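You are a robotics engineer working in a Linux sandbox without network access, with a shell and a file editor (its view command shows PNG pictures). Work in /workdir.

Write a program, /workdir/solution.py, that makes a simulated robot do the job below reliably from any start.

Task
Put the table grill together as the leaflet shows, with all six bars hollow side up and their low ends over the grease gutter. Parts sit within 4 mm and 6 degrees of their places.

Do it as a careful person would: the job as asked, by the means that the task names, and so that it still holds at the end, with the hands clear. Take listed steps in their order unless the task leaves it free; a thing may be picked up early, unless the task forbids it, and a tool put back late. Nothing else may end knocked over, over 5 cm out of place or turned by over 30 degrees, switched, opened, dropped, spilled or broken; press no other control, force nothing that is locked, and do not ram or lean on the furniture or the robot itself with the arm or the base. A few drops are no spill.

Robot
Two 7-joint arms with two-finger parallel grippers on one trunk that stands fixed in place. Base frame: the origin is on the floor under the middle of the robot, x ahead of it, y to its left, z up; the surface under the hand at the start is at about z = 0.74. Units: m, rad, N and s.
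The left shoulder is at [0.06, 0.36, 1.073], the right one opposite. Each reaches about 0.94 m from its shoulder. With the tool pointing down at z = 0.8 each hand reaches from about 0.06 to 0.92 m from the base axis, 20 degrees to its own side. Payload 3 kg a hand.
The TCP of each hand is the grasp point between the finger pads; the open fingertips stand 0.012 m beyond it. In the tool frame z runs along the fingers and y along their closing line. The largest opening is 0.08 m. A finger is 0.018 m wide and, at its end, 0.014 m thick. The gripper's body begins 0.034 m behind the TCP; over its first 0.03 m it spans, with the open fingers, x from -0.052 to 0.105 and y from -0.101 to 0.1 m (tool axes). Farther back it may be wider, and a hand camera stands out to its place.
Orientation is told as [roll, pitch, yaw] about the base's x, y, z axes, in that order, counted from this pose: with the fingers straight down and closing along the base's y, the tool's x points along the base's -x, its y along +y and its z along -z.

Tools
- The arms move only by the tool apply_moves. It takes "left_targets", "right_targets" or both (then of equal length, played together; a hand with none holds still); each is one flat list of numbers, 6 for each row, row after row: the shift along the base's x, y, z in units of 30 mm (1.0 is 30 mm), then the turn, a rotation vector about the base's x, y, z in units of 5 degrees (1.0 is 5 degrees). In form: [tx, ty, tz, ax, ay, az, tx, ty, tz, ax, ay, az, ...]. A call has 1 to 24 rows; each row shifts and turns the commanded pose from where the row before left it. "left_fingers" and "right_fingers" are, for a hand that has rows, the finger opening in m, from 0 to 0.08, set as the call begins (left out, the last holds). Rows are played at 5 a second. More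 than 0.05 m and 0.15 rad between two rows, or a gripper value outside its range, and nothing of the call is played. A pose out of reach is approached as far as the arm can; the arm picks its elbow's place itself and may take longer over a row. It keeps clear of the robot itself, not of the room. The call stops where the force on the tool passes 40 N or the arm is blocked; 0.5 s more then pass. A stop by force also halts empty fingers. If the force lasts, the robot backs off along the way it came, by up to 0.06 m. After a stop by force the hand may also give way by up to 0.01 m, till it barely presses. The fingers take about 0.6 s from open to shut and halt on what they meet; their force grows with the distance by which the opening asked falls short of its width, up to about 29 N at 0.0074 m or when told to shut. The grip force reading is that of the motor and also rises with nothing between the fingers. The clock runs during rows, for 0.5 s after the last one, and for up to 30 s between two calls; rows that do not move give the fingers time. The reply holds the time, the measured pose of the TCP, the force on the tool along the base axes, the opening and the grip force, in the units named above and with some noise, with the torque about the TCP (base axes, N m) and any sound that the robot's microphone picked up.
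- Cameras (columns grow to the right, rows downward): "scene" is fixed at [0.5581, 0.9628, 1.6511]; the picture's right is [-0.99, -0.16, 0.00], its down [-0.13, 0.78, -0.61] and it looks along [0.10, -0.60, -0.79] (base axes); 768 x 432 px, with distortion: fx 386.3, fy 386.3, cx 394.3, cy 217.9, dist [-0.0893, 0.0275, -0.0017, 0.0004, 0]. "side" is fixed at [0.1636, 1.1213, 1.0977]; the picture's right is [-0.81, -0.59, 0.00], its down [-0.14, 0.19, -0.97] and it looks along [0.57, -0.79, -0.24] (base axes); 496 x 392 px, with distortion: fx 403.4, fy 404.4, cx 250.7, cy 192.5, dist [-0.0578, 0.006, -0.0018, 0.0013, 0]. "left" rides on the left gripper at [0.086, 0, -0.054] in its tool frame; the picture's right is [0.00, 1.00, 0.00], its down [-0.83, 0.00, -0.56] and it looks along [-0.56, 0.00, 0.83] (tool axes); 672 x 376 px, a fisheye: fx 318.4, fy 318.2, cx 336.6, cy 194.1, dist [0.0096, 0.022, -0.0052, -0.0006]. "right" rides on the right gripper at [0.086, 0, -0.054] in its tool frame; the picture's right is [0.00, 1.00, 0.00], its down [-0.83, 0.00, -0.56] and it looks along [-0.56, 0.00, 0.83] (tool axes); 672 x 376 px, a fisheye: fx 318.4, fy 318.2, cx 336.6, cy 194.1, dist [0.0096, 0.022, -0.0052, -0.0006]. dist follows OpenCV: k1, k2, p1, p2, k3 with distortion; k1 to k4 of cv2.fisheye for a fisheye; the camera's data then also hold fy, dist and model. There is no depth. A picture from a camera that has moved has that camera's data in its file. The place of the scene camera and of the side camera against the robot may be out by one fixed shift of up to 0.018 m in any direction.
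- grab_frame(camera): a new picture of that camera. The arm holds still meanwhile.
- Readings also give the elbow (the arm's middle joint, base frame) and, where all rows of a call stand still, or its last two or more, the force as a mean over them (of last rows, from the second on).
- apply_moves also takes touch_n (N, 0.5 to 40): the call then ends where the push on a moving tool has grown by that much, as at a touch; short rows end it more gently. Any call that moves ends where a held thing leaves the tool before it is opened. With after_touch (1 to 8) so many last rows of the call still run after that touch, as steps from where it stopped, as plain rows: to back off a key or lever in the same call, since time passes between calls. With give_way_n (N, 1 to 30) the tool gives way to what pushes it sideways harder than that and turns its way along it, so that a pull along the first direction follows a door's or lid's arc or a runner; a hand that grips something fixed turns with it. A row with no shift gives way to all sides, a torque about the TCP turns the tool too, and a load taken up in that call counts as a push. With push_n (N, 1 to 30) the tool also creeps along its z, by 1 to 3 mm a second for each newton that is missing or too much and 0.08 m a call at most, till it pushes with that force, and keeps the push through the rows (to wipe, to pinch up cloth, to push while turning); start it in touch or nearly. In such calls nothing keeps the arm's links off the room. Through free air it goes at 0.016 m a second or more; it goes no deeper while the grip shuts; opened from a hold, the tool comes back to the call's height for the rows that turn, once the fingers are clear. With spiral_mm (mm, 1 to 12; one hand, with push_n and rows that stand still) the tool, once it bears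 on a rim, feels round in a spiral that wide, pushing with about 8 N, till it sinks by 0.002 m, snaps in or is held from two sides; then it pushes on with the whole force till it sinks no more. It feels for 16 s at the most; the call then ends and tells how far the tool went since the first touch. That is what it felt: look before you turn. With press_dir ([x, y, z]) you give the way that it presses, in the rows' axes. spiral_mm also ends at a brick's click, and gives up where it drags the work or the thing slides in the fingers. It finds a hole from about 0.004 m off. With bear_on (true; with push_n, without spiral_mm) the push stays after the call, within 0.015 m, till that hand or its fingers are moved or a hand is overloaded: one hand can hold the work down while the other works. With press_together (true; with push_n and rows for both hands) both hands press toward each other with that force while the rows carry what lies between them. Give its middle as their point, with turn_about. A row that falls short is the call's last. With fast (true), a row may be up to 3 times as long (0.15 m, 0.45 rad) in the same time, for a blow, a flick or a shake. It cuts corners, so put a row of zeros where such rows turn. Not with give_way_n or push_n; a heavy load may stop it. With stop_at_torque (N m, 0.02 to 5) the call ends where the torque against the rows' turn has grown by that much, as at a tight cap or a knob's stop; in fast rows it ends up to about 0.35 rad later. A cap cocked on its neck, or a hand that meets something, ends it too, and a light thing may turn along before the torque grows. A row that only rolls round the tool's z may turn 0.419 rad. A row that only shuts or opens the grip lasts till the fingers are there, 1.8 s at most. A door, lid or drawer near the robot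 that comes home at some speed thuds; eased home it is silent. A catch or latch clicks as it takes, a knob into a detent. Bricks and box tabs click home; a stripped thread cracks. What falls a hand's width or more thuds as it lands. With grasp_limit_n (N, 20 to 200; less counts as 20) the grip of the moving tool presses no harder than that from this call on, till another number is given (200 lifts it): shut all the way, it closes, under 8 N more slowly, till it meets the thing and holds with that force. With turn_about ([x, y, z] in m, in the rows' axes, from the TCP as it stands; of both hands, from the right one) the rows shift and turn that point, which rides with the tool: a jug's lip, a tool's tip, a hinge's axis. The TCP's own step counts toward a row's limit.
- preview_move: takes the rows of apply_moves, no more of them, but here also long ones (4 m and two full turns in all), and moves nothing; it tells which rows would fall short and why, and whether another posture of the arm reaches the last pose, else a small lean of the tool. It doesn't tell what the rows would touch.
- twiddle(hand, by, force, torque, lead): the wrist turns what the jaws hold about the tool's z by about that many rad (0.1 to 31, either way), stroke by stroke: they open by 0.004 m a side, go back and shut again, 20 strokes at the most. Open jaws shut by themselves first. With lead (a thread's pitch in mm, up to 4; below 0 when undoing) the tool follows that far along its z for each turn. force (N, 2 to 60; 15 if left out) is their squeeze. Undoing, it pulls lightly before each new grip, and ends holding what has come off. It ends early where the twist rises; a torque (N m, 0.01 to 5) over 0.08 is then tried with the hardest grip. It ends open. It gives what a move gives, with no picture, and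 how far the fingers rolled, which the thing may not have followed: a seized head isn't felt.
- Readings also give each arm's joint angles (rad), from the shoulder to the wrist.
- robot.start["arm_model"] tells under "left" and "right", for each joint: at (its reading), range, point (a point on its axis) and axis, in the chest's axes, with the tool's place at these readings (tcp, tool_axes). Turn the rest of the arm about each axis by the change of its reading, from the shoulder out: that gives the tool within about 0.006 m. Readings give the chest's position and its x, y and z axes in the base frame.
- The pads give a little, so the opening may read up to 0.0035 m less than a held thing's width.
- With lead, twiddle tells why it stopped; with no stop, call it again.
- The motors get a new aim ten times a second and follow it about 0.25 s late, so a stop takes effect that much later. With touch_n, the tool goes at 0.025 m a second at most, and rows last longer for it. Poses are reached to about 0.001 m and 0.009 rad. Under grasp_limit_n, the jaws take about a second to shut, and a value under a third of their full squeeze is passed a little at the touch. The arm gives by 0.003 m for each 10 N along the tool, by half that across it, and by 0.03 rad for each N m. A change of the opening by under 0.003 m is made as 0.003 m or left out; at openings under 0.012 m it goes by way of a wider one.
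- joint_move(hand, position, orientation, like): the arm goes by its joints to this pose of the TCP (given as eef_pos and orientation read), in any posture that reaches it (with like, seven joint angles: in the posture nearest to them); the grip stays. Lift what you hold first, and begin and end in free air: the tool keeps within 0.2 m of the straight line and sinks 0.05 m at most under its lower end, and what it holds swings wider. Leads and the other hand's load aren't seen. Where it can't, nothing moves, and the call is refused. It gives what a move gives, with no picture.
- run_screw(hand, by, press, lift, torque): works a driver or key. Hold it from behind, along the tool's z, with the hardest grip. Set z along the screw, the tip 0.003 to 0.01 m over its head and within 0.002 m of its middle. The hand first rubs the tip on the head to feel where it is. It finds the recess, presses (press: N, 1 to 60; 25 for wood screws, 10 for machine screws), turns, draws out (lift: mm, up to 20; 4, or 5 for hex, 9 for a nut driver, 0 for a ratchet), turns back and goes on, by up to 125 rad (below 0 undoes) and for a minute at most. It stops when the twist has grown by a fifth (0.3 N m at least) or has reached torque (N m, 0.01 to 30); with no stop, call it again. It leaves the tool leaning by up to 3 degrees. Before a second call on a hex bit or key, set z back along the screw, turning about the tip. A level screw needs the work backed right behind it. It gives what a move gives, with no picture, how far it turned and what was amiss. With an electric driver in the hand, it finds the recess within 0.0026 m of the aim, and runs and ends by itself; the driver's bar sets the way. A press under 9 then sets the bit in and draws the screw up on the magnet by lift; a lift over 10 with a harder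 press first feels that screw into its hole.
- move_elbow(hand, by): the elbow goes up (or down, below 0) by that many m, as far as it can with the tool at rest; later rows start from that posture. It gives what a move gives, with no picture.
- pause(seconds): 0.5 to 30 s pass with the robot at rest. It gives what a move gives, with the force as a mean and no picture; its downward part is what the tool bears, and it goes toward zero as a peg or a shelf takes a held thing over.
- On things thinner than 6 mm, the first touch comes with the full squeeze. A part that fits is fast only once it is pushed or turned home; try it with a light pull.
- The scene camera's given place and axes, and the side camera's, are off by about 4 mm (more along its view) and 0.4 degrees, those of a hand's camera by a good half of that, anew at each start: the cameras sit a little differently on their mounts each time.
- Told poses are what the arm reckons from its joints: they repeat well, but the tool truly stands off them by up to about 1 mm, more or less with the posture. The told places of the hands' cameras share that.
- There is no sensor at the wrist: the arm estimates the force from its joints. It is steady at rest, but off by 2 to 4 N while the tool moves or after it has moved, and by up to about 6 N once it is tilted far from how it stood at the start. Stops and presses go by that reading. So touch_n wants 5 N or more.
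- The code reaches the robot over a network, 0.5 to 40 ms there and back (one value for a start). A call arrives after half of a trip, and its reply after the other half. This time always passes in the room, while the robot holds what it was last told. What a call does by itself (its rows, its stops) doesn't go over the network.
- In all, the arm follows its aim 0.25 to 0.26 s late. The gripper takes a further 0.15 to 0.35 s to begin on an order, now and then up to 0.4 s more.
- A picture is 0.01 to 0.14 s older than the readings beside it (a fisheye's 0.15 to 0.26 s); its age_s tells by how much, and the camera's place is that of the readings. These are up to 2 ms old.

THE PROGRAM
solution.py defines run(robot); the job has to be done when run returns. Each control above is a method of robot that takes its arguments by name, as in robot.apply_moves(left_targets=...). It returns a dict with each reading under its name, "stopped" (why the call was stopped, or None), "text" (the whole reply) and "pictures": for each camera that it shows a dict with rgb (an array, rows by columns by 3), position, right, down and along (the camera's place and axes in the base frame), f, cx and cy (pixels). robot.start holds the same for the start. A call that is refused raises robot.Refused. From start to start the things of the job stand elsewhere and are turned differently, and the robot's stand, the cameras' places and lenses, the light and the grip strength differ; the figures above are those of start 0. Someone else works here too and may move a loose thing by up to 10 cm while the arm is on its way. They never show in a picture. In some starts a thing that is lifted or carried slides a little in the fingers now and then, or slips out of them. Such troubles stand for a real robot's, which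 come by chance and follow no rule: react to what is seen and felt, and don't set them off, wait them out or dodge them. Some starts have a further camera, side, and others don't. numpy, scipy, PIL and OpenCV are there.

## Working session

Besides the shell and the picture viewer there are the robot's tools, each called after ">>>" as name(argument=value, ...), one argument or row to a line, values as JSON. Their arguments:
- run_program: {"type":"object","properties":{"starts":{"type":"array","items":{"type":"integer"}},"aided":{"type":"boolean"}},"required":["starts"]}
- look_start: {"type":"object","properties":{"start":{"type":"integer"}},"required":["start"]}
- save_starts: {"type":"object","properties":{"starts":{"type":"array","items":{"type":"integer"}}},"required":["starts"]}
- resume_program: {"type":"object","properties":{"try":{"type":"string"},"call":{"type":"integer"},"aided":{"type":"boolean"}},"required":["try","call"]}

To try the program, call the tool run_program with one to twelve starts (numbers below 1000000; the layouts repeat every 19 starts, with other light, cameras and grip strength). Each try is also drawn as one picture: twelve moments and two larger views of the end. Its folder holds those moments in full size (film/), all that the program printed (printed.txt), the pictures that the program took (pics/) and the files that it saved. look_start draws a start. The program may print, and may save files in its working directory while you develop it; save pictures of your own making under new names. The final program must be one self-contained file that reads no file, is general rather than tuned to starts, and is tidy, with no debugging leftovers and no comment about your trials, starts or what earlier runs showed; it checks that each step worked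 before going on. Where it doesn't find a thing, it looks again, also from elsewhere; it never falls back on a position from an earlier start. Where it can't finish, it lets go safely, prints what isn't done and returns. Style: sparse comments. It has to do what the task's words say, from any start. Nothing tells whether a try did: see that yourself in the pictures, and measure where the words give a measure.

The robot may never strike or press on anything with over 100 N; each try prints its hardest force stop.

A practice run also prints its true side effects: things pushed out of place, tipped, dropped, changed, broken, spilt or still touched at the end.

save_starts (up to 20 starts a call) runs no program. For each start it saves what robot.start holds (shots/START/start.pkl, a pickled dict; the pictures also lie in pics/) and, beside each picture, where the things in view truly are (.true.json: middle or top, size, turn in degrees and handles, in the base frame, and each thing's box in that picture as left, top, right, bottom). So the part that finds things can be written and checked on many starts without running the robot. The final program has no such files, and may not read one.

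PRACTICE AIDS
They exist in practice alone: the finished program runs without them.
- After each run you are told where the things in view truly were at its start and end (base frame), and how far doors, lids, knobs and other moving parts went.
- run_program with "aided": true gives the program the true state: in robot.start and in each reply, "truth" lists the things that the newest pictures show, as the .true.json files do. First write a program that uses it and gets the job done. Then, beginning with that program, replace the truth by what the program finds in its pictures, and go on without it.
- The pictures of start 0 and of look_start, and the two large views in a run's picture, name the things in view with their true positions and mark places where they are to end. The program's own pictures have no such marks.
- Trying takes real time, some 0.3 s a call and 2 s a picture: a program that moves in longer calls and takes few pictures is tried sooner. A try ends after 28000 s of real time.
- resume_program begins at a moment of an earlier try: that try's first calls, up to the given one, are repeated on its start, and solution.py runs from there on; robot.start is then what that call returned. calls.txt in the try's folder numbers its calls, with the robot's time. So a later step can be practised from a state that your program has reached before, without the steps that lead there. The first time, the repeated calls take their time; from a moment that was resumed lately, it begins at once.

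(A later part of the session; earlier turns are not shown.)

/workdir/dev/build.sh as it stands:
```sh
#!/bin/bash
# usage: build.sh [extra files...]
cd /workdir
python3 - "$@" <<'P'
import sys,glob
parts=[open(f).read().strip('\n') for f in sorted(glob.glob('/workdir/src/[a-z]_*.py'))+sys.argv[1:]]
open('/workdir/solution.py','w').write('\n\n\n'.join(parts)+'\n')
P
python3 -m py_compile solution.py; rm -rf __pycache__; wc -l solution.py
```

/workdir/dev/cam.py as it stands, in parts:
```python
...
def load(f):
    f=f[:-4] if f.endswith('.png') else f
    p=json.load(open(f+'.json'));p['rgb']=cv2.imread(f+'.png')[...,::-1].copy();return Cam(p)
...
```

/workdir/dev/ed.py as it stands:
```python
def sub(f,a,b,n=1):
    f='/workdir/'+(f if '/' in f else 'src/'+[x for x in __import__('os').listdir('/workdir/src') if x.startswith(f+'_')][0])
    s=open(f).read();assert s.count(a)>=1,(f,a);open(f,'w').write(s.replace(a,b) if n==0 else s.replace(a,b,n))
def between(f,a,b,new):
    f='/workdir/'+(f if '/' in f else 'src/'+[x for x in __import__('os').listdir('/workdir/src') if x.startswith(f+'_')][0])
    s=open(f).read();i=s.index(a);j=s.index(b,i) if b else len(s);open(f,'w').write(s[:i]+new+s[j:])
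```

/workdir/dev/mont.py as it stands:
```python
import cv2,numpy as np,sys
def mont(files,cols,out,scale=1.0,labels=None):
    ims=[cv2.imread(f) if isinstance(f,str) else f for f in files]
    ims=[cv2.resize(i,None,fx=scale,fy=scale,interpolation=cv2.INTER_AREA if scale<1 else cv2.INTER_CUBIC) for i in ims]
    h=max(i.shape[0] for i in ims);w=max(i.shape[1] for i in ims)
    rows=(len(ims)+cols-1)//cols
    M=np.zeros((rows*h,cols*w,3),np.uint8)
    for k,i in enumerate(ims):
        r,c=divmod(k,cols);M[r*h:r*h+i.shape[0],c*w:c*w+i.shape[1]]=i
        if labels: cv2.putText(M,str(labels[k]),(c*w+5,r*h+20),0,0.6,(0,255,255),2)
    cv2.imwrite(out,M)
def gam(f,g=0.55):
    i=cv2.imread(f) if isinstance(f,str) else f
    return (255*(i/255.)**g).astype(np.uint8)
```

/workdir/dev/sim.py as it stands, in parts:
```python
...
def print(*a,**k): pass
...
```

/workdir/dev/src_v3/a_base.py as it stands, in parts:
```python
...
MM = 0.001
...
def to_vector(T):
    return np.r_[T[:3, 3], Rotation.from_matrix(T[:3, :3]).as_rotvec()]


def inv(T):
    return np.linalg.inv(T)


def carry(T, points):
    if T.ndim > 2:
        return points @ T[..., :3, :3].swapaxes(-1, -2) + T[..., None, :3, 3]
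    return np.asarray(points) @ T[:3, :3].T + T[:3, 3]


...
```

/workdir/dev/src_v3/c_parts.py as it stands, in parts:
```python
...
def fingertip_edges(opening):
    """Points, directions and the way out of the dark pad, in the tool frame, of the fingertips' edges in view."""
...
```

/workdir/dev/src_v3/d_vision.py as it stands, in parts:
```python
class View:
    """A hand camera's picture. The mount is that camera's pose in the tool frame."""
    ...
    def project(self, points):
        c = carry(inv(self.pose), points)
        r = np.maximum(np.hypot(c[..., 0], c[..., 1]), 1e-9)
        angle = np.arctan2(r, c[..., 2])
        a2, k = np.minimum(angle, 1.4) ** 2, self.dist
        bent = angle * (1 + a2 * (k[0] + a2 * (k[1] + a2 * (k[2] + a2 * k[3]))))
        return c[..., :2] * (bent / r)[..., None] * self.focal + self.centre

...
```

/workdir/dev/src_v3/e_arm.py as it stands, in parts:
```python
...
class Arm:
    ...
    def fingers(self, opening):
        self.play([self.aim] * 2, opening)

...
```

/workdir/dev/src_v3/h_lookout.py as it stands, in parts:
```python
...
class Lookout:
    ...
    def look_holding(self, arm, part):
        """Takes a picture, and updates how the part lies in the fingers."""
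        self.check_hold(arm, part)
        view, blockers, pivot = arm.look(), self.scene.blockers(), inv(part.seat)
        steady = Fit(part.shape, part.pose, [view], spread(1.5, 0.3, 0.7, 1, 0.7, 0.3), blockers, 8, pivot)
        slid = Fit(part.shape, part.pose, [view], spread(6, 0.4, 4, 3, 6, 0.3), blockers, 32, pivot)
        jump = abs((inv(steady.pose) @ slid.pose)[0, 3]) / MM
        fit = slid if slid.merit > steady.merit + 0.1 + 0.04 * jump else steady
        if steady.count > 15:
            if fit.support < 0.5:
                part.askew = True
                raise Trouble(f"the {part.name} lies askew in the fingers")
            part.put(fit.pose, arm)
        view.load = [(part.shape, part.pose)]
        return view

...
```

```bash
cd /workdir && python3 - <<'E'
import sys;sys.path.insert(0,'dev')
from ed import *
sub('h','''        jump = abs((inv(steady.pose) @ slid.pose)[0, 3]) / MM
        fit = slid if slid.merit > steady.merit + 0.1 + 0.04 * jump else steady
''','''        along, _, up = (inv(steady.pose) @ slid.pose)[:3, 3] / MM
        fit = slid if up < 1 and slid.merit > steady.merit + 0.1 + 0.04 * abs(along) else steady
''')
sub('h','''"""Takes a picture, and updates how the part lies in the fingers."""''','''"""Takes a picture, and updates how the part lies in the fingers. It may have slid along or down."""''')
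E
grep -c "hold of the bar" runs/0[2345]*/printed.txt | grep -v ":0" | tr '\n' ' '; cd dev; python3 -c "
from mont import *
P='../runs/050_start320/pics/';n=['443_right','447_right','453_right','463_right','465_right','469_right']
n=['340_left','344_right','347_right','353_right','364_right','367_left']
mont([gam(P+x+'.png',0.6) for x in n],3,'m1.png',0.65,n)"; awk '$4=="grab_frame"{printf "%s ", $1}' ../runs/050_start320/calls.txt | tr ' ' '\n' | tail -52 | tr '\n' ' '
```

```text
runs/023_start114/printed.txt:2 runs/028_start118/printed.txt:2 runs/038_start216/printed.txt:8 runs/039_start216/printed.txt:13 runs/050_start320/printed.txt:1 279 281 284 290 293 296 300 303 306 312 315 318 322 325 328 334 337 340 344 346 349 355 358 361 365 367 370 376 379 382 386 388 391 398 401 407 410 413 417 419 422 428 431 434 438 440 443 449 452 455 459 461 
```

View /workdir/dev/m1.png

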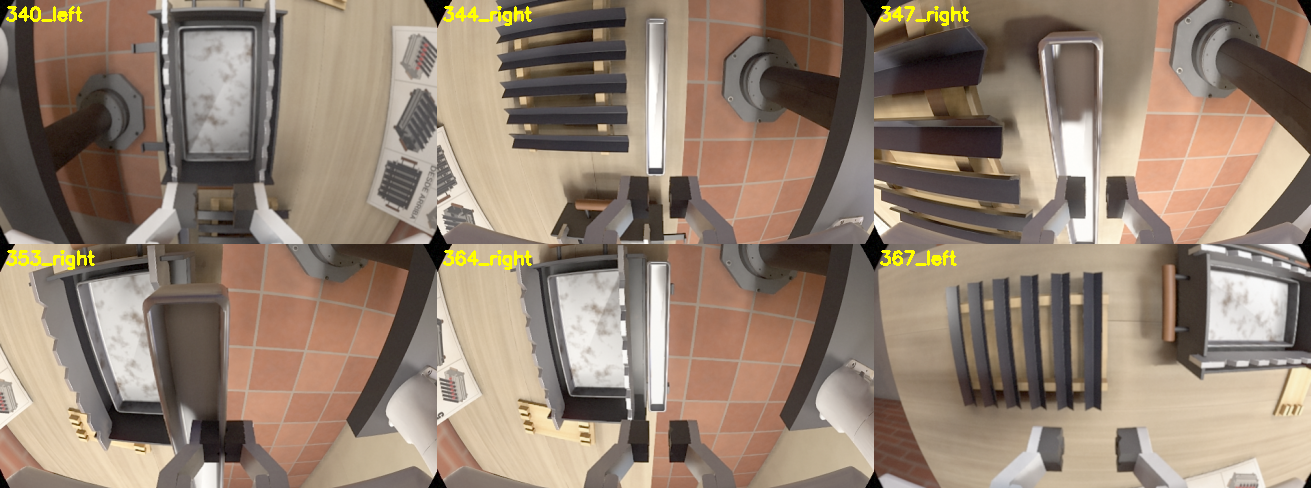

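```bash
cd /workdir && awk '/^pick (left|right) bar/{n++} n==4' runs/053_start320/trace.txt | head -14 | cut -c1-210; sed -n '401,424p' runs/050_start320/calls.txt | awk '{printf "%s:%s:%s ", $1,$2,substr($4,1,4)}'; cd dev; python3 -c "
from mont import *
P='../runs/050_start320/pics/';n=['433_left','436_left','443_right','447_right']
mont([gam(P+x+'.png',0.6) for x in n],2,'m1.png',0.8,n)"
```

```text
pick left bar [-24.    0.   19.5] [  0. 180.   0.] berth(brazier 1 [-54.  -12.   98.4] [ 3. -3. 90.]) call 248 t 391 cpu 48 q [-0.3  0.3  0.5  1.8 -0.1  1.4  0.2] [-0.1 -0.4 -0.4  2.5 -0.2  1.  -0.3]
       play 249 left ok None miss [-0.7 -0.9 -0. ] [-0.2  0.1 -0.1] F [ 1.   0.6 -2.3] w 27.6
     fit bar stand+ v [75] d [ 1.1 -0.9  1.6] [-0.  -0.   0.1] sup 0.94 n 254 m 1.94
       play 252 left ok 7.0 miss [-0.6  0.2 -0. ] [-0.1 -0.   0. ] F [ 1.4 -1.5 -0.2] w 27.6
     fit bar stand+ v [76] d [-0.5  1.   2.3] [-0.   0.  -0.1] sup 0.97 n 158 m 1.96
     fit bar v [75, 76] d [ 0.1  0.1 -0.3] [-0.1 -0.1  0. ] sup 0.96 n 177 m 1.94
       play 255 left ok 7.0 miss [ 0.2 -0.3 -0.1] [ 0.2 -0.3 -0. ] F [ 1.  -0.3 -2.2] w 27.6
       play 256 left ok None miss [ 0.1 -0.3 -0.2] [ 0.1 -0.2 -0. ] F [ 1.7 -1.5 -2.5] w 23.5
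place left bar berth(brazier 1 [-54.  -12.   98.4] [ 3. -3. 90.]) call 257 t 404 cpu 49 q [ 0.4  1.1  0.4  1.1 -0.4  1.   0.8] [-0.1 -0.4 -0.4  2.5 -0.2  1.  -0.3]
   truth held 77 bar [-22.9   0.4  12.9] off [-1.1  0.4 -1.1] tilt 3 h 26
     fit bar v [77] d [ 0.1 -0.1 -0.2] [-0.2  0.   0.1] sup 1.00 n 46 m 1.97
     fit bar v [77] d [-13.8  -0.3  -0.4] [-0.8  0.2  0.2] sup 0.98 n 41 m 1.90
     fit brazier+ v [77] d [-0.1  0.   0.9] [-0.  0.  0.] sup 0.92 n 571 m 1.85
       play 261 left ok 7.0 miss [-0.1 -0.2  0.2] [0.  0.  0.1] F [ 0.7  0.9 -1.2] w 23.5
401:760.0:grab 402:761.3:appl 403:762.8:appl 404:764.5:appl 405:767.4:appl 406:771.2:appl 407:771.2:grab 408:772.6:appl 409:775.4:appl 410:775.5:grab 411:777.0:appl 412:778.3:appl 413:778.4:grab 414:780.0:appl 415:782.3:appl 416:784.4:appl 417:784.4:grab 418:788.7:appl 419:788.7:grab 420:790.5:appl 421:796.1:appl 422:796.1:grab 423:797.3:appl 424:798.9:appl 
```

View /workdir/dev/m1.png

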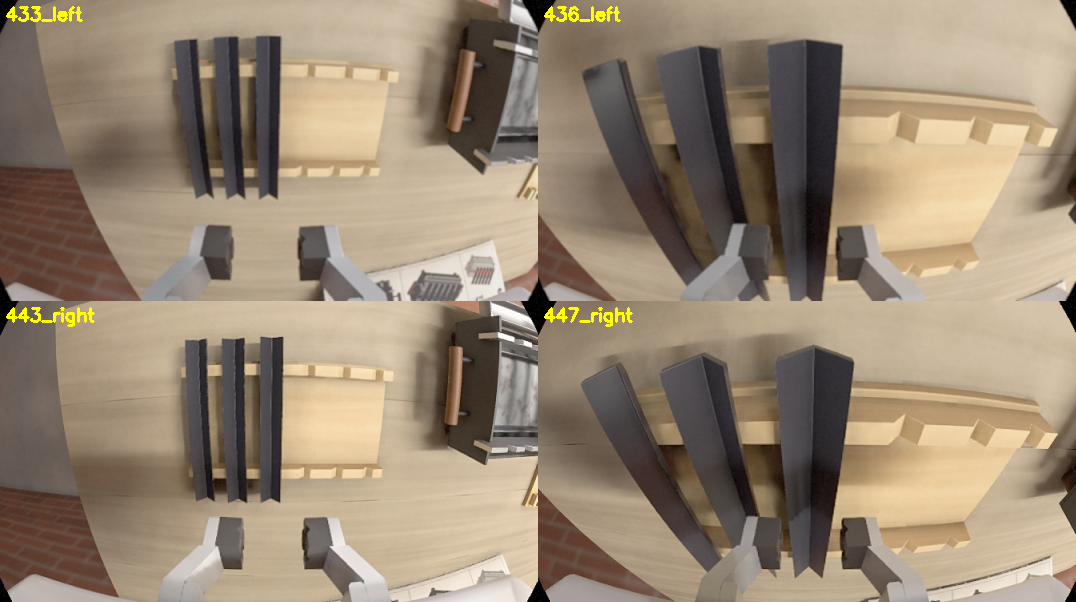

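```bash
cd /workdir && cat > dev/t54.py <<'E'
import re,glob,json,numpy as np
out=[]
for d in sorted(glob.glob('/workdir/runs/04[0-4]*')+glob.glob('/workdir/runs/05[3-9]*')+glob.glob('/workdir/runs/049*')):
    try: F=json.load(open(d+'/fits.json'));L=json.load(open(d+'/log.json'))
    except Exception: continue
    for arm in ('left','right'):
        z=[(f['pose'][2][3]-0.74)*1000 for f in F if f['shape'] in('bar stand','rail stand','brazier') and f['support']>0.8 and len(f['views'])==1 and L[f['views'][0]]['arm']==arm and L[f['views'][0]]['tool'][2][3]<0.89]
        if len(z)>2: out.append('%s%s:%.1f'%(d.split('start')[1],arm[0],np.median(z)))
print(' '.join(out))
E
python3 dev/t54.py; sed -n '/^class View/,/^class Profiles/p' src/d_vision.py | head -30; grep -n "def solve" -A14 src/d_vision.py
```

```text
164l:-0.0 169l:1.1 169r:0.2 170l:0.3 170r:-0.3 171l:0.4 171r:-0.1 172l:0.2 172r:0.0 215l:0.3 215r:0.0 216l:0.6 216r:0.5 315l:0.2 315r:0.4 999983l:0.1 999983r:0.6 176l:-0.2 177l:0.1 181l:-0.1 185l:0.5 187l:-0.0 189l:-0.0 177l:-0.0 181l:-0.3 185l:0.4 318l:0.2 318r:0.2 320l:1.6 320r:0.0
class View:
    """A hand camera's picture. The mount is that camera's pose in the tool frame."""

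    def __init__(self, picture, tool, opening, mount):
        self.focal = np.array([picture["f"], picture.get("fy", picture["f"])])
        self.centre = np.array([picture["cx"], picture["cy"]])
        self.dist = np.array(picture["dist"], float)
        self.tool, self.opening, self.mount = tool, opening, mount
        self.hand, self.load = hand_shape(opening), []
        self.image = cv2.GaussianBlur(np.asarray(picture["rgb"], np.float32), (0, 0), 0.5)

    @property
    def pose(self):
        return self.tool @ self.mount

    @property
    def eye(self):
        return self.pose[:3, 3]

    def project(self, points):
        c = carry(inv(self.pose), points)
        r = np.maximum(np.hypot(c[..., 0], c[..., 1]), 1e-9)
        angle = np.arctan2(r, c[..., 2])
        a2, k = np.minimum(angle, 1.4) ** 2, self.dist
        bent = angle * (1 + a2 * (k[0] + a2 * (k[1] + a2 * (k[2] + a2 * k[3]))))
        return c[..., :2] * (bent / r)[..., None] * self.focal + self.centre

    def inside(self, pixels, border=5):
        size = np.array(self.image.shape[1::-1])
        within = ((pixels > border) & (pixels < size - 1 - border)).all(-1)
143:def solve(profiles, motion, radius, spread, offset):
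144-    """A robust step towards the nearest edges, held back by the spread round an earlier estimate."""
145-    found, quality = map(np.concatenate, zip(*[p.nearest(radius) for p in profiles]))
146-    quality = quality * np.concatenate([p.weight for p in profiles])
147-    step, prior = np.zeros(6), np.diag(spread ** -2.0)
148-    for _ in range(4):
149-        weight = quality / (1 + ((found - motion @ step) / (0.45 * radius)) ** 2) ** 2
150-        normal = motion.T @ (motion * weight[:, None]) + prior
151-        step = np.linalg.solve(normal, motion.T @ (weight * found) - prior @ offset)
152-    return step
153-
154-
155-def spread(x=0.0, y=0.0, z=0.0, roll=0.0, pitch=0.0, yaw=0.0):
156-    """How far (mm, degrees) a pose may be off."""
157-    return np.maximum([x * MM, y * MM, z * MM, roll * DEG, pitch * DEG, yaw * DEG], 1e-5)
```

```bash
cd /workdir/dev && cat > t55.py <<'E'
from lib import *
import json,glob
from mont import mont,gam
def views(d):
    L=json.load(open(d+'/log.json'));P=[p for p in sorted(glob.glob(d+'/pics/*.png')) if not p.split('/')[-1].startswith('000')]
    V=[]
    for l,p in zip(L,P):
        j=json.load(open(p[:-4]+'.json'));j['rgb']=cv2.imread(p)[...,::-1]
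        V.append((l['arm'],p,j,np.array(l['tool']),l['opening'],np.array(l['mount'])))
    return V
ims=[]
for d in sys.argv[1:]:
    V=[v for v in views('../runs/'+d) if v[0]=='left'];told,cal=V[0][5],V[-1][5]
    print(d,(to_vector(inv(told)@cal)*[1e3,1e3,1e3,57.3,57.3,57.3]).round(2),((cal-told)[:3,3]*1e3).round(2))
    for v in (V[1],V[3]):
        view=View(v[2],v[3],v[4],cal);pts=view.project(carry(view.tool,fingertip_edges(v[4])[0]));c=pts[:48].mean(0).astype(int);c2=pts[48:].mean(0).astype(int)
        for c in (c,c2):
            im=cv2.resize(gam(v[1],0.7)[c[1]-42:c[1]+42,c[0]-35:c[0]+35],None,fx=4.5,fy=4.5,interpolation=cv2.INTER_CUBIC)
            for p in (pts-c+[35,42]+0.5)*4.5: cv2.circle(im,tuple(int(x) for x in p),1,(0,0,255),-1)
            ims.append(im)
mont(ims,4,'m1.png')
E
OMP_NUM_THREADS=1 python3 t55.py 053_start320 053_start318
```

```text
053_start320 [ 2.55  1.36  1.15 -0.1  -0.11 -0.28] [-1.77  2.55  0.19]
053_start318 [-3.75 -1.1  -1.58 -0.07  0.05 -0.04] [ 1.8  -3.74 -0.69]
```

View /workdir/dev/m1.png

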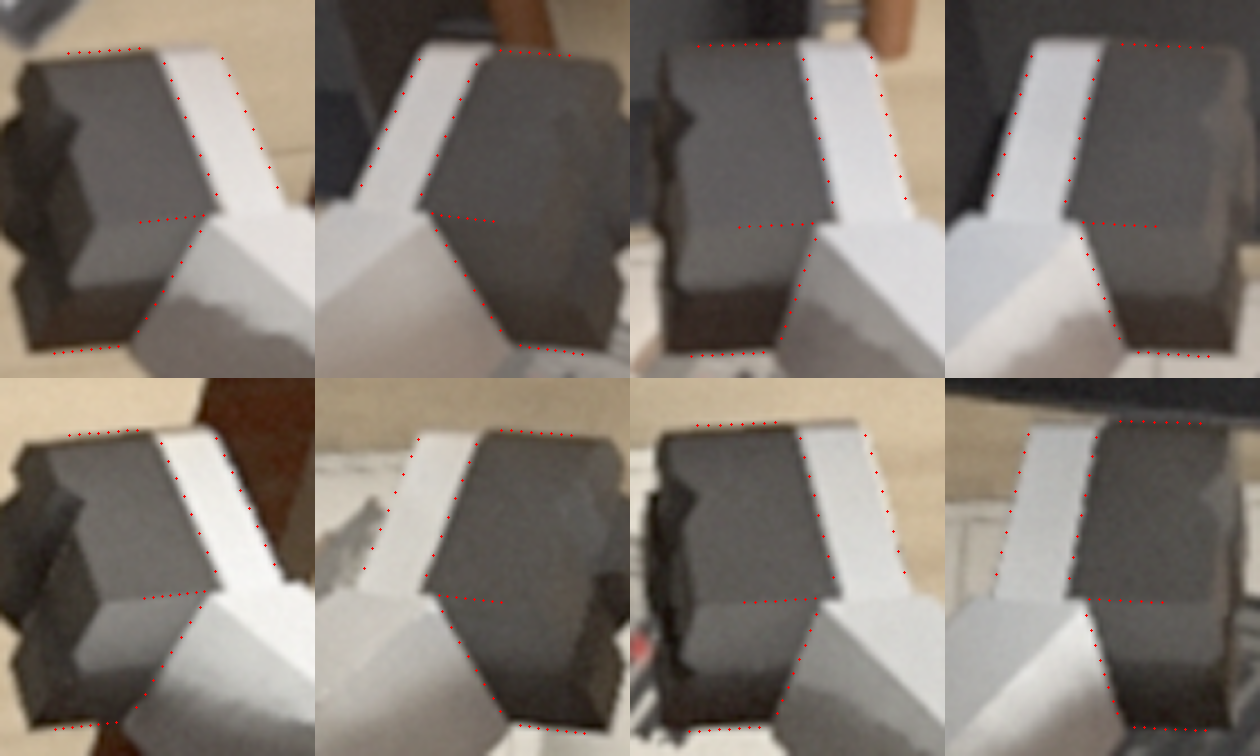

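```bash
cd /workdir && dev/build.sh && awk 'length>120' solution.py | wc -l && cp solution.py dev/final_v4.py && cat > dev/end050.txt <<'E'
316: 745 245 -93 | 763 245 778 87 | 664 248 808 -93 | 703 247 823 -93 823 241 831 -93 | 754 335 846 -93 749 227 846 -93 748 191 846 -93 751 263 846 -93 753 299 846 -93 746 155 846 -93
317: 740 85 -87 | 758 87 778 94 | 659 82 808 -87 | 818 90 831 -87 698 84 823 -87 | 742 140 846 -87 740 176 846 -87 747 32 846 -87 746 68 846 -87 743 104 846 -87 750 -4 846 -87
319: 768 149 -179 | 769 131 778 -179 | 767 230 808 -179 | 770 71 831 2 767 191 823 2 | 822 144 846 -179 750 143 846 -179 786 145 846 -179 858 147 846 -179 678 140 846 1 714 142 846 1
320: 611 254 -87 | 629 255 778 -87 | 529 250 808 93 | 569 253 823 -87 689 258 831 -88 | 612 344 846 -88 614 308 846 -88 616 273 846 -88 617 237 846 -88 619 201 846 -88 620 165 846 -88
321: 668 66 -93 | 686 66 778 87 | 588 70 808 87 | 627 68 823 -93 746 63 831 -93 | 669 -24 846 -92 677 156 846 -92 672 48 846 -92 674 84 846 -92 671 12 846 -92 676 120 846 -92
322: 675 42 -101 | 693 39 778 79 | 595 57 808 79 | 752 27 831 -101 634 50 823 -101 | 663 -47 846 -101 684 59 846 -101 698 130 846 -101 670 -12 846 -101 691 94 846 -101 677 24 846 -101
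323: 767 216 -84 | 784 218 778 96 | 686 207 808 96 | 845 225 831 -84 726 212 823 -84 | 767 271 846 -84 774 199 846 -84 777 163 846 -84 770 235 846 -84 763 307 846 -84 781 127 846 -84
324: 689 152 -168 | 693 133 778 -168 | 674 231 808 -168 | 681 193 823 12 705 75 831 12 | 778 165 846 -168 743 158 846 -168 673 143 846 12 637 136 846 12 602 128 846 12 708 150 846 12
325: 708 200 -94 | 727 200 778 -94 | 628 206 808 87 | 787 196 831 -94 667 203 823 -94 | 715 218 846 -94 717 254 846 -94 719 290 846 -94 707 111 846 -94 709 147 846 -94 713 182 846 -94
326: 633 151 -91 | 650 151 778 89 | 551 152 808 -92 | 710 150 831 -92 590 152 823 -92 | 640 241 846 -91 639 205 846 -91 637 133 846 -91 639 169 846 -91 636 61 846 -91 636 97 846 -91
327: 778 216 -87 | 795 217 778 93 | 696 211 808 -87 | 856 221 831 -87 736 214 823 -87 | 782 235 846 94 779 270 846 94 784 199 846 -86 778 306 846 -86 788 127 846 -86 786 163 846 -86
E
python3 dev/grade2.py dev/end050.txt
```

```text
1527 solution.py
0
316 n 2 6 worst 1.8 mm (1.2-2.5) yaw 0 {'pan': 0.9, 'gut': 1.3, 'rail': 0.2, 'bar': 1.8}
317 n 2 6 worst 2.2 mm (2.1-2.3) yaw 1 {'pan': 1.1, 'gut': 1.3, 'rail': 1.2, 'bar': 2.2}
319 n 2 6 worst 2.4 mm (1.6-3.2) yaw 1 {'pan': 0.7, 'gut': 0.6, 'rail': 0.6, 'bar': 2.4}
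320 n 2 6 worst 1.8 mm (1.1-2.5) yaw 1 {'pan': 0.1, 'gut': 0.7, 'rail': 1.2, 'bar': 1.8}
321 n 2 6 worst 1.8 mm (1.4-2.5) yaw 1 {'pan': 0.9, 'gut': 1.4, 'rail': 1.1, 'bar': 1.8}
322 n 2 6 worst 0.9 mm (0.9-1.6) yaw 0 {'pan': 0.5, 'gut': 0.6, 'rail': 0.4, 'bar': 0.9}
323 n 2 6 worst 1.6 mm (1.3-2.2) yaw 0 {'pan': 0.9, 'gut': 0.5, 'rail': 0.9, 'bar': 1.6}
324 n 2 6 worst 2.1 mm (1.5-2.7) yaw 0 {'pan': 1.4, 'gut': 2.1, 'rail': 0.7, 'bar': 1.2}
325 n 2 6 worst 1.9 mm (1.8-2.5) yaw 1 {'pan': 1.6, 'gut': 1.3, 'rail': 1.9, 'bar': 1.8}
326 n 2 6 worst 2.1 mm (1.6-2.5) yaw 1 {'pan': 1.0, 'gut': 0.7, 'rail': 1.1, 'bar': 2.1}
327 n 2 6 worst 2.2 mm (1.7-2.6) yaw 1 {'pan': 1.0, 'gut': 1.0, 'rail': 0.9, 'bar': 2.2}
```

>>> run_program(
  starts=[328,329,330,331,332,333,334,335,336,337,338,339],
)

```text
start 328: the program ran to its end; ended at 581 s after 287 calls; force stops 0; side effects: none; picture: runs/054_start328/film.png
truly, at the start (base frame, m): table brazier middle [0.843, 0.012, 0.789], turned -92.0 degrees; coal pan middle [0.84, 0.482, 0.754], turned 8.0 degrees; grease gutter middle [0.638, 0.007, 0.75], turned 84.0 degrees; notched rail middle [0.794, 0.298, 0.771], turned 8.0 degrees; notched rail middle [0.8, 0.249, 0.771], turned 8.0 degrees; grill bar middle [0.786, -0.204, 0.769], turned -89.0 degrees; grill bar middle [0.786, -0.244, 0.769], turned -89.0 degrees; grill bar middle [0.787, -0.284, 0.769], turned -89.0 degrees; grill bar middle [0.788, -0.324, 0.769], turned -89.0 degrees; grill bar middle [0.789, -0.364, 0.769], turned -89.0 degrees; grill bar middle [0.79, -0.404, 0.769], turned -89.0 degrees; slotted block middle [0.797, 0.273, 0.752], turned -82.0 degrees
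truly, at the end (base frame, m): table brazier middle [0.669, 0.039, 0.789], turned -91.0 degrees; coal pan middle [0.687, 0.039, 0.778], turned 89.0 degrees; grease gutter middle [0.588, 0.041, 0.808], turned 89.0 degrees; notched rail middle [0.627, 0.041, 0.823], turned -91.0 degrees; notched rail middle [0.747, 0.038, 0.831], turned -91.0 degrees; grill bar middle [0.673, 0.022, 0.846], turned -91.0 degrees; grill bar middle [0.675, 0.13, 0.846], turned -91.0 degrees; grill bar middle [0.675, 0.094, 0.846], turned -91.0 degrees; grill bar middle [0.673, -0.05, 0.846], turned -91.0 degrees; grill bar middle [0.674, 0.058, 0.846], turned -91.0 degrees; grill bar middle [0.673, -0.014, 0.846], turned -91.0 degrees
Trying again: the brazier is no longer where it was.
The grill is put together.

start 329: the program ran to its end; ended at 549 s after 276 calls; force stops 0; side effects: none; picture: runs/054_start329/film.png
truly, at the start (base frame, m): table brazier middle [0.789, 0.171, 0.789], turned -89.0 degrees; coal pan middle [0.681, 0.626, 0.754], turned -92.0 degrees; grease gutter middle [0.622, 0.167, 0.75], turned -78.0 degrees; notched rail middle [0.708, 0.441, 0.771], turned 5.0 degrees; notched rail middle [0.712, 0.391, 0.771], turned 5.0 degrees; grill bar middle [0.665, -0.055, 0.769], turned -78.0 degrees; grill bar middle [0.673, -0.095, 0.769], turned -78.0 degrees; grill bar middle [0.682, -0.134, 0.769], turned -78.0 degrees; grill bar middle [0.69, -0.173, 0.769], turned -78.0 degrees; grill bar middle [0.698, -0.212, 0.769], turned -78.0 degrees; grill bar middle [0.707, -0.251, 0.769], turned -78.0 degrees; notched block middle [0.686, -0.153, 0.754], turned -78.0 degrees; slotted block middle [0.71, 0.416, 0.752], turned -85.0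 degrees
truly, at the end (base frame, m): table brazier middle [0.731, 0.154, 0.789], turned -89.0 degrees; coal pan middle [0.749, 0.154, 0.778], turned -88.0 degrees; grease gutter middle [0.651, 0.152, 0.808], turned -88.0 degrees; notched rail middle [0.809, 0.156, 0.831], turned -89.0 degrees; notched rail middle [0.689, 0.154, 0.823], turned -88.0 degrees; grill bar middle [0.734, 0.245, 0.846], turned -89.0 degrees; grill bar middle [0.736, 0.173, 0.846], turned -89.0 degrees; grill bar middle [0.735, 0.209, 0.846], turned -89.0 degrees; grill bar middle [0.739, 0.065, 0.846], turned -89.0 degrees; grill bar middle [0.737, 0.137, 0.846], turned -89.0 degrees; grill bar middle [0.738, 0.101, 0.846], turned -89.0 degrees
The grill is put together.

start 330: the program ran to its end; ended at 562 s after 287 calls; force stops 0; side effects: none; picture: runs/054_start330/film.png
truly, at the start (base frame, m): table brazier middle [0.899, 0.104, 0.789], turned -93.0 degrees; coal pan middle [0.833, 0.521, 0.754], turned 164.0 degrees; grease gutter middle [0.684, 0.273, 0.75], turned -99.0 degrees; notched rail middle [0.864, 0.37, 0.771], turned -4.0 degrees; notched rail middle [0.861, 0.32, 0.771], turned -4.0 degrees; grill bar middle [0.773, -0.115, 0.769], turned -98.0 degrees; grill bar middle [0.767, -0.155, 0.769], turned -98.0 degrees; grill bar middle [0.762, -0.194, 0.769], turned -98.0 degrees; grill bar middle [0.756, -0.234, 0.769], turned -98.0 degrees; grill bar middle [0.751, -0.274, 0.769], turned -98.0 degrees; grill bar middle [0.746, -0.313, 0.769], turned -98.0 degrees; notched block middle [0.759, -0.214, 0.754], turned -98.0 degrees; slotted block middle [0.862, 0.345, 0.752], turned -94.0 degrees
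truly, at the end (base frame, m): table brazier middle [0.723, 0.144, 0.789], turned -93.0 degrees; coal pan middle [0.74, 0.144, 0.778], turned 87.0 degrees; grease gutter middle [0.642, 0.147, 0.808], turned -93.0 degrees; notched rail middle [0.801, 0.141, 0.831], turned -93.0 degrees; notched rail middle [0.681, 0.147, 0.823], turned 87.0 degrees; grill bar middle [0.732, 0.234, 0.846], turned -93.0 degrees; grill bar middle [0.725, 0.09, 0.846], turned -93.0 degrees; grill bar middle [0.724, 0.054, 0.846], turned -93.0 degrees; grill bar middle [0.728, 0.126, 0.846], turned -93.0 degrees; grill bar middle [0.731, 0.198, 0.846], turned -93.0 degrees; grill bar middle [0.728, 0.162, 0.846], turned -93.0 degrees
Trying again: the coal pan is no longer where it was.
The grill is put together.

start 331: the program ran to its end; ended at 573 s after 293 calls; force stops 0; side effects: none; picture: runs/054_start331/film.png
truly, at the start (base frame, m): table brazier middle [0.781, 0.201, 0.789], turned 0.0 degrees; coal pan middle [0.662, 0.708, 0.754], turned -67.0 degrees; grease gutter middle [0.711, 0.34, 0.75], turned -4.0 degrees; notched rail middle [0.785, 0.512, 0.771], turned 4.0 degrees; notched rail middle [0.788, 0.462, 0.771], turned 4.0 degrees; grill bar middle [0.639, -0.035, 0.769], turned -56.0 degrees; grill bar middle [0.661, -0.068, 0.769], turned -56.0 degrees; grill bar middle [0.683, -0.102, 0.769], turned -56.0 degrees; grill bar middle [0.706, -0.135, 0.769], turned -56.0 degrees; grill bar middle [0.728, -0.168, 0.769], turned -56.0 degrees; grill bar middle [0.75, -0.202, 0.769], turned -56.0 degrees; notched block middle [0.695, -0.118, 0.754], turned -56.0 degrees
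truly, at the end (base frame, m): table brazier middle [0.724, 0.144, 0.789], turned -1.0 degrees; coal pan middle [0.724, 0.162, 0.778], turned -1.0 degrees; grease gutter middle [0.724, 0.062, 0.808], turned 179.0 degrees; notched rail middle [0.724, 0.102, 0.823], turned -1.0 degrees; notched rail middle [0.726, 0.221, 0.831], turned -1.0 degrees; grill bar middle [0.743, 0.149, 0.846], turned 179.0 degrees; grill bar middle [0.815, 0.149, 0.846], turned -1.0 degrees; grill bar middle [0.779, 0.149, 0.846], turned 179.0 degrees; grill bar middle [0.635, 0.149, 0.846], turned -1.0 degrees; grill bar middle [0.671, 0.149, 0.846], turned -1.0 degrees; grill bar middle [0.707, 0.149, 0.846], turned -1.0 degrees
Trying again: the gutter is no longer where it was.
Trying again: the gutter is no longer where it was.
Trying again: the gutter is no longer where it was.
Trying again: the gutter is no longer where it was.
The grill is put together.

start 332: the program ran to its end; ended at 385 s after 174 calls; force stops 0; side effects: none; picture: runs/054_start332/film.png
truly, at the start (base frame, m): table brazier middle [0.813, 0.06, 0.789], turned -85.0 degrees; coal pan middle [0.749, 0.505, 0.754], turned 57.0 degrees; grease gutter middle [0.623, 0.169, 0.75], turned -86.0 degrees; notched rail middle [0.821, 0.329, 0.771], turned 6.0 degrees; notched rail middle [0.827, 0.279, 0.771], turned 6.0 degrees; grill bar middle [0.742, -0.182, 0.769], turned -95.0 degrees; grill bar middle [0.738, -0.222, 0.769], turned -95.0 degrees; grill bar middle [0.734, -0.262, 0.769], turned -95.0 degrees; grill bar middle [0.731, -0.301, 0.769], turned -95.0 degrees; grill bar middle [0.727, -0.341, 0.769], turned -95.0 degrees; grill bar middle [0.724, -0.381, 0.769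], turned -95.0 degrees; notched block middle [0.733, -0.281, 0.754], turned -95.0 degrees; slotted block middle [0.824, 0.304, 0.752], turned -84.0 degrees
truly, at the end (base frame, m): table brazier middle [0.695, 0.062, 0.789], turned -85.0 degrees; coal pan middle [0.713, 0.064, 0.778], turned -84.0 degrees; grease gutter middle [0.604, 0.31, 0.75], turned -90.0 degrees; notched rail middle [0.773, 0.069, 0.831], turned -85.0 degrees; notched rail middle [0.828, 0.298, 0.767], turned 6.0 degrees; grill bar middle [0.742, -0.182, 0.769], turned -95.0 degrees; grill bar middle [0.738, -0.222, 0.769], turned -95.0 degrees; grill bar middle [0.734, -0.262, 0.769], turned -95.0 degrees; grill bar middle [0.731, -0.301, 0.769], turned -95.0 degrees; grill bar middle [0.727, -0.341, 0.769], turned -95.0 degrees; grill bar middle [0.724, -0.381, 0.769], turned -95.0 degrees
Trying again: the left arm was stopped on its way.
Trying again: the coal pan has left the fingers.
Trying again: the left arm was stopped on its way.
Trying again: the rail has left the fingers.
Stopping: the rail could not be found.
Not in place: 1 x rail, 1 x gutter, 6 x bar

start 333: the program ran to its end; ended at 565 s after 289 calls; force stops 0; side effects: none; picture: runs/054_start333/film.png
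truly, at the start (base frame, m): table brazier middle [0.823, 0.221, 0.789], turned 80.0 degrees; coal pan middle [0.765, 0.692, 0.754], turned 153.0 degrees; grease gutter middle [0.646, 0.213, 0.75], turned -92.0 degrees; notched rail middle [0.751, 0.51, 0.771], turned 3.0 degrees; notched rail middle [0.753, 0.46, 0.771], turned 3.0 degrees; grill bar middle [0.791, -0.05, 0.769], turned -120.0 degrees; grill bar middle [0.771, -0.084, 0.769], turned -120.0 degrees; grill bar middle [0.751, -0.119, 0.769], turned -120.0 degrees; grill bar middle [0.731, -0.154, 0.769], turned -120.0 degrees; grill bar middle [0.711, -0.188, 0.769], turned -120.0 degrees; grill bar middle [0.691, -0.223, 0.769], turned -120.0 degrees; notched block middle [0.741, -0.136, 0.754], turned -120.0 degrees; slotted block middle [0.752, 0.485, 0.752], turned -87.0 degrees
truly, at the end (base frame, m): table brazier middle [0.73, 0.213, 0.789], turned 80.0 degrees; coal pan middle [0.714, 0.215, 0.778], turned -100.0 degrees; grease gutter middle [0.811, 0.198, 0.808], turned -100.0 degrees; notched rail middle [0.654, 0.226, 0.831], turned -100.0 degrees; notched rail middle [0.772, 0.207, 0.823], turned -100.0 degrees; grill bar middle [0.715, 0.161, 0.846], turned -99.0 degrees; grill bar middle [0.741, 0.303, 0.846], turned -99.0 degrees; grill bar middle [0.728, 0.232, 0.846], turned -99.0 degrees; grill bar middle [0.735, 0.268, 0.846], turned -99.0 degrees; grill bar middle [0.722, 0.197, 0.846], turned -99.0 degrees; grill bar middle [0.709, 0.126, 0.846], turned -99.0 degrees
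Trying again: the brazier is no longer where it was.
The grill is put together.

start 334: the program ran to its end; ended at 497 s after 255 calls; force stops 0; side effects: none; picture: runs/054_start334/film.png
truly, at the start (base frame, m): table brazier middle [0.737, 0.09, 0.789], turned -90.0 degrees; coal pan middle [0.755, 0.532, 0.754], turned 10.0 degrees; grease gutter middle [0.578, 0.156, 0.75], turned -101.0 degrees; notched rail middle [0.723, 0.372, 0.771], turned -5.0 degrees; notched rail middle [0.719, 0.322, 0.771], turned -5.0 degrees; grill bar middle [0.826, -0.196, 0.769], turned -123.0 degrees; grill bar middle [0.804, -0.229, 0.769], turned -123.0 degrees; grill bar middle [0.782, -0.263, 0.769], turned -123.0 degrees; grill bar middle [0.76, -0.296, 0.769], turned -123.0 degrees; grill bar middle [0.738, -0.33, 0.769], turned -123.0 degrees; grill bar middle [0.716, -0.363, 0.769], turned -123.0 degrees; notched block middle [0.771, -0.28, 0.754], turned -123.0 degrees; slotted block middle [0.721, 0.347, 0.752], turned -95.0 degrees
truly, at the end (base frame, m): table brazier middle [0.737, 0.09, 0.789], turned -90.0 degrees; coal pan middle [0.754, 0.09, 0.778], turned -90.0 degrees; grease gutter middle [0.655, 0.091, 0.808], turned -89.0 degrees; notched rail middle [0.814, 0.089, 0.831], turned -90.0 degrees; notched rail middle [0.695, 0.089, 0.823], turned -90.0 degrees; grill bar middle [0.741, -0.001, 0.846], turned -90.0 degrees; grill bar middle [0.741, 0.035, 0.846], turned -90.0 degrees; grill bar middle [0.741, 0.071, 0.846], turned -90.0 degrees; grill bar middle [0.743, 0.107, 0.846], turned -90.0 degrees; grill bar middle [0.741, 0.143, 0.846], turned -90.0 degrees; grill bar middle [0.741, 0.179, 0.846], turned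 -90.0 degrees
The grill is put together.

start 335: the program ran to its end; ended at 144 s after 57 calls; force stops 0; side effects: none; picture: runs/054_start335/film.png
truly, at the start (base frame, m): table brazier middle [0.803, 0.229, 0.789], turned -93.0 degrees; coal pan middle [0.846, 0.674, 0.754], turned 50.0 degrees; grease gutter middle [0.574, -0.094, 0.75], turned -85.0 degrees; notched rail middle [0.674, 0.48, 0.771], turned 2.0 degrees; notched rail middle [0.675, 0.43, 0.771], turned 2.0 degrees; grill bar middle [0.721, 0.017, 0.769], turned -86.0 degrees; grill bar middle [0.723, -0.023, 0.769], turned -86.0 degrees; grill bar middle [0.726, -0.062, 0.769], turned -86.0 degrees; grill bar middle [0.729, -0.102, 0.769], turned -86.0 degrees; grill bar middle [0.731, -0.142, 0.769], turned -86.0 degrees; grill bar middle [0.734, -0.182, 0.769], turned -86.0 degrees; notched block middle [0.727, -0.082, 0.754], turned -86.0 degrees; slotted block middle [0.674, 0.455, 0.752], turned -88.0 degrees
truly, at the end (base frame, m): table brazier middle [0.605, 0.191, 0.789], turned -93.0 degrees; coal pan middle [0.924, 0.699, 0.754], turned 50.0 degrees; grease gutter middle [0.574, -0.094, 0.75], turned -85.0 degrees; notched rail middle [0.674, 0.48, 0.771], turned 2.0 degrees; notched rail middle [0.675, 0.43, 0.771], turned 2.0 degrees; grill bar middle [0.721, 0.017, 0.769], turned -86.0 degrees; grill bar middle [0.723, -0.023, 0.769], turned -86.0 degrees; grill bar middle [0.726, -0.062, 0.769], turned -86.0 degrees; grill bar middle [0.729, -0.102, 0.769], turned -86.0 degrees; grill bar middle [0.731, -0.142, 0.769], turned -86.0 degrees; grill bar middle [0.734, -0.182, 0.769], turned -86.0 degrees; slotted block middle [0.674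, 0.455, 0.752], turned -88.0 degrees
Trying again: the coal pan is no longer where it was.
Stopping: no arm can take a coal pan to its place.
Not in place: 1 x coal pan, 2 x rail, 1 x gutter, 6 x bar

start 336: the program ran to its end; ended at 497 s after 256 calls; force stops 0; side effects: none; picture: runs/054_start336/film.png
truly, at the start (base frame, m): table brazier middle [0.818, 0.103, 0.789], turned -87.0 degrees; coal pan middle [0.717, 0.582, 0.754], turned 70.0 degrees; grease gutter middle [0.569, 0.17, 0.75], turned -92.0 degrees; notched rail middle [0.781, 0.374, 0.771], turned 9.0 degrees; notched rail middle [0.789, 0.325, 0.771], turned 9.0 degrees; grill bar middle [0.62, -0.106, 0.769], turned -78.0 degrees; grill bar middle [0.628, -0.145, 0.769], turned -78.0 degrees; grill bar middle [0.636, -0.185, 0.769], turned -78.0 degrees; grill bar middle [0.644, -0.224, 0.769], turned -78.0 degrees; grill bar middle [0.652, -0.263, 0.769], turned -78.0 degrees; grill bar middle [0.66, -0.302, 0.769], turned -78.0 degrees; notched block middle [0.64, -0.204, 0.754], turned -78.0 degrees
truly, at the end (base frame, m): table brazier middle [0.739, 0.087, 0.789], turned -87.0 degrees; coal pan middle [0.757, 0.089, 0.778], turned 94.0 degrees; grease gutter middle [0.658, 0.082, 0.808], turned -86.0 degrees; notched rail middle [0.817, 0.092, 0.831], turned -87.0 degrees; notched rail middle [0.697, 0.084, 0.823], turned -87.0 degrees; grill bar middle [0.739, 0.177, 0.846], turned -86.0 degrees; grill bar middle [0.741, 0.141, 0.846], turned -86.0 degrees; grill bar middle [0.75, -0.003, 0.846], turned -86.0 degrees; grill bar middle [0.745, 0.069, 0.846], turned -86.0 degrees; grill bar middle [0.747, 0.033, 0.846], turned -86.0 degrees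; grill bar middle [0.742, 0.105, 0.846], turned -86.0 degrees
The grill is put together.

start 337: the program ran to its end; ended at 489 s after 248 calls; force stops 0; side effects: none; picture: runs/054_start337/film.png
truly, at the start (base frame, m): table brazier middle [0.743, 0.167, 0.789], turned -95.0 degrees; coal pan middle [0.788, 0.637, 0.754], turned 116.0 degrees; grease gutter middle [0.569, 0.191, 0.75], turned -93.0 degrees; notched rail middle [0.69, 0.423, 0.771], turned 2.0 degrees; notched rail middle [0.691, 0.373, 0.771], turned 2.0 degrees; grill bar middle [0.701, -0.059, 0.769], turned -112.0 degrees; grill bar middle [0.687, -0.096, 0.769], turned -112.0 degrees; grill bar middle [0.672, -0.133, 0.769], turned -112.0 degrees; grill bar middle [0.657, -0.171, 0.769], turned -112.0 degrees; grill bar middle [0.642, -0.208, 0.769], turned -112.0 degrees; grill bar middle [0.628, -0.245, 0.769], turned -112.0 degrees; notched block middle [0.664, -0.152, 0.754], turned -112.0 degrees; slotted block middle [0.691, 0.398, 0.752], turned -88.0 degrees
truly, at the end (base frame, m): table brazier middle [0.743, 0.167, 0.789], turned -95.0 degrees; coal pan middle [0.761, 0.166, 0.778], turned 85.0 degrees; grease gutter middle [0.663, 0.174, 0.808], turned -95.0 degrees; notched rail middle [0.701, 0.171, 0.823], turned -95.0 degrees; notched rail middle [0.821, 0.161, 0.831], turned -95.0 degrees; grill bar middle [0.741, 0.077, 0.846], turned 85.0 degrees; grill bar middle [0.747, 0.149, 0.846], turned -95.0 degrees; grill bar middle [0.75, 0.185, 0.846], turned -95.0 degrees; grill bar middle [0.753, 0.221, 0.846], turned -95.0 degrees; grill bar middle [0.756, 0.256, 0.846], turned -95.0 degrees; grill bar middle [0.744, 0.113,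 0.846], turned -95.0 degrees; slotted block middle [0.691, 0.398, 0.752], turned -88.0 degrees
The grill is put together.

start 338: the program ran to its end; ended at 483 s after 250 calls; force stops 0; side effects: none; picture: runs/054_start338/film.png
truly, at the start (base frame, m): table brazier middle [0.768, 0.149, 0.789], turned -179.0 degrees; coal pan middle [0.715, 0.683, 0.754], turned -110.0 degrees; grease gutter middle [0.665, 0.321, 0.75], turned -168.0 degrees; notched rail middle [0.666, 0.49, 0.771], turned 1.0 degrees; notched rail middle [0.667, 0.44, 0.771], turned 1.0 degrees; grill bar middle [0.731, -0.021, 0.769], turned -71.0 degrees; grill bar middle [0.744, -0.059, 0.769], turned -71.0 degrees; grill bar middle [0.757, -0.096, 0.769], turned -71.0 degrees; grill bar middle [0.77, -0.134, 0.769], turned -71.0 degrees; grill bar middle [0.783, -0.172, 0.769], turned -71.0 degrees; grill bar middle [0.796, -0.21, 0.769], turned -71.0 degrees; notched block middle [0.763, -0.115, 0.754], turned -71.0 degrees; slotted block middle [0.667, 0.465, 0.752], turned -89.0 degrees
truly, at the end (base frame, m): table brazier middle [0.768, 0.149, 0.789], turned -179.0 degrees; coal pan middle [0.769, 0.131, 0.778], turned -179.0 degrees; grease gutter middle [0.767, 0.23, 0.808], turned -178.0 degrees; notched rail middle [0.767, 0.191, 0.823], turned 2.0 degrees; notched rail middle [0.77, 0.071, 0.831], turned 2.0 degrees; grill bar middle [0.858, 0.147, 0.846], turned -179.0 degrees; grill bar middle [0.786, 0.144, 0.846], turned -179.0 degrees; grill bar middle [0.822, 0.146, 0.846], turned -179.0 degrees; grill bar middle [0.678, 0.14, 0.846], turned 1.0 degrees; grill bar middle [0.714, 0.142, 0.846], turned 1.0 degrees; grill bar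 middle [0.75, 0.142, 0.846], turned 1.0 degrees; slotted block middle [0.667, 0.465, 0.752], turned -89.0 degrees
The grill is put together.

start 339: the program ran to its end; ended at 540 s after 276 calls; force stops 0; side effects: none; picture: runs/054_start339/film.png
truly, at the start (base frame, m): table brazier middle [0.809, 0.235, 0.789], turned -87.0 degrees; coal pan middle [0.776, 0.673, 0.754], turned -128.0 degrees; grease gutter middle [0.628, 0.2, 0.75], turned 113.0 degrees; notched rail middle [0.756, 0.506, 0.771], turned -6.0 degrees; notched rail middle [0.751, 0.456, 0.771], turned -6.0 degrees; grill bar middle [0.694, 0.019, 0.769], turned -90.0 degrees; grill bar middle [0.694, -0.021, 0.769], turned -90.0 degrees; grill bar middle [0.694, -0.061, 0.769], turned -90.0 degrees; grill bar middle [0.694, -0.101, 0.769], turned -90.0 degrees; grill bar middle [0.694, -0.141, 0.769], turned -90.0 degrees; grill bar middle [0.694, -0.181, 0.769], turned -90.0 degrees; notched block middle [0.694, -0.081, 0.754], turned -90.0 degrees
truly, at the end (base frame, m): table brazier middle [0.612, 0.253, 0.789], turned -88.0 degrees; coal pan middle [0.63, 0.254, 0.778], turned -87.0 degrees; grease gutter middle [0.531, 0.249, 0.808], turned 93.0 degrees; notched rail middle [0.57, 0.251, 0.823], turned -88.0 degrees; notched rail middle [0.69, 0.257, 0.831], turned -87.0 degrees; grill bar middle [0.613, 0.343, 0.846], turned -87.0 degrees; grill bar middle [0.615, 0.307, 0.846], turned -87.0 degrees; grill bar middle [0.617, 0.271, 0.846], turned -87.0 degrees; grill bar middle [0.618, 0.235, 0.846], turned -87.0 degrees; grill bar middle [0.621, 0.163, 0.846], turned -87.0 degrees; grill bar middle [0.619, 0.199, 0.846], turned -87.0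 degrees
The grill is put together.
```

```bash
cd /workdir && cmp solution.py dev/final_v4.py && ls runs/054_start332/pics | grep png | sed 's/.png//;s/_left/L/;s/_right/R/' | tr '\n' ' '; echo; ls runs/054_start335/pics | grep png | sed 's/.png//;s/_left/L/;s/_right/R/' | tr '\n' ' '
```

```text
000L 000R 000_scene 000_side 001L 002R 006L 008L 010L 014R 017R 019R 024L 028R 032L 035L 038L 041L 045L 052L 056L 059L 065L 068L 077L 080L 083L 092L 094L 096L 099L 102L 111L 114L 117L 122L 124L 128L 135L 138L 141L 146L 148L 151L 159L 161L 163L 166L 168L 170L 173R 176R 179L 181L 184L 187R 189R 193L 195L 197L 200R 202R 206L 
000L 000R 000_scene 000_side 001L 002R 006L 008L 010L 014R 017R 019R 023L 027R 031L 034L 038R 042L 046L 057L 060L 064L 068L 070L 072L 
```

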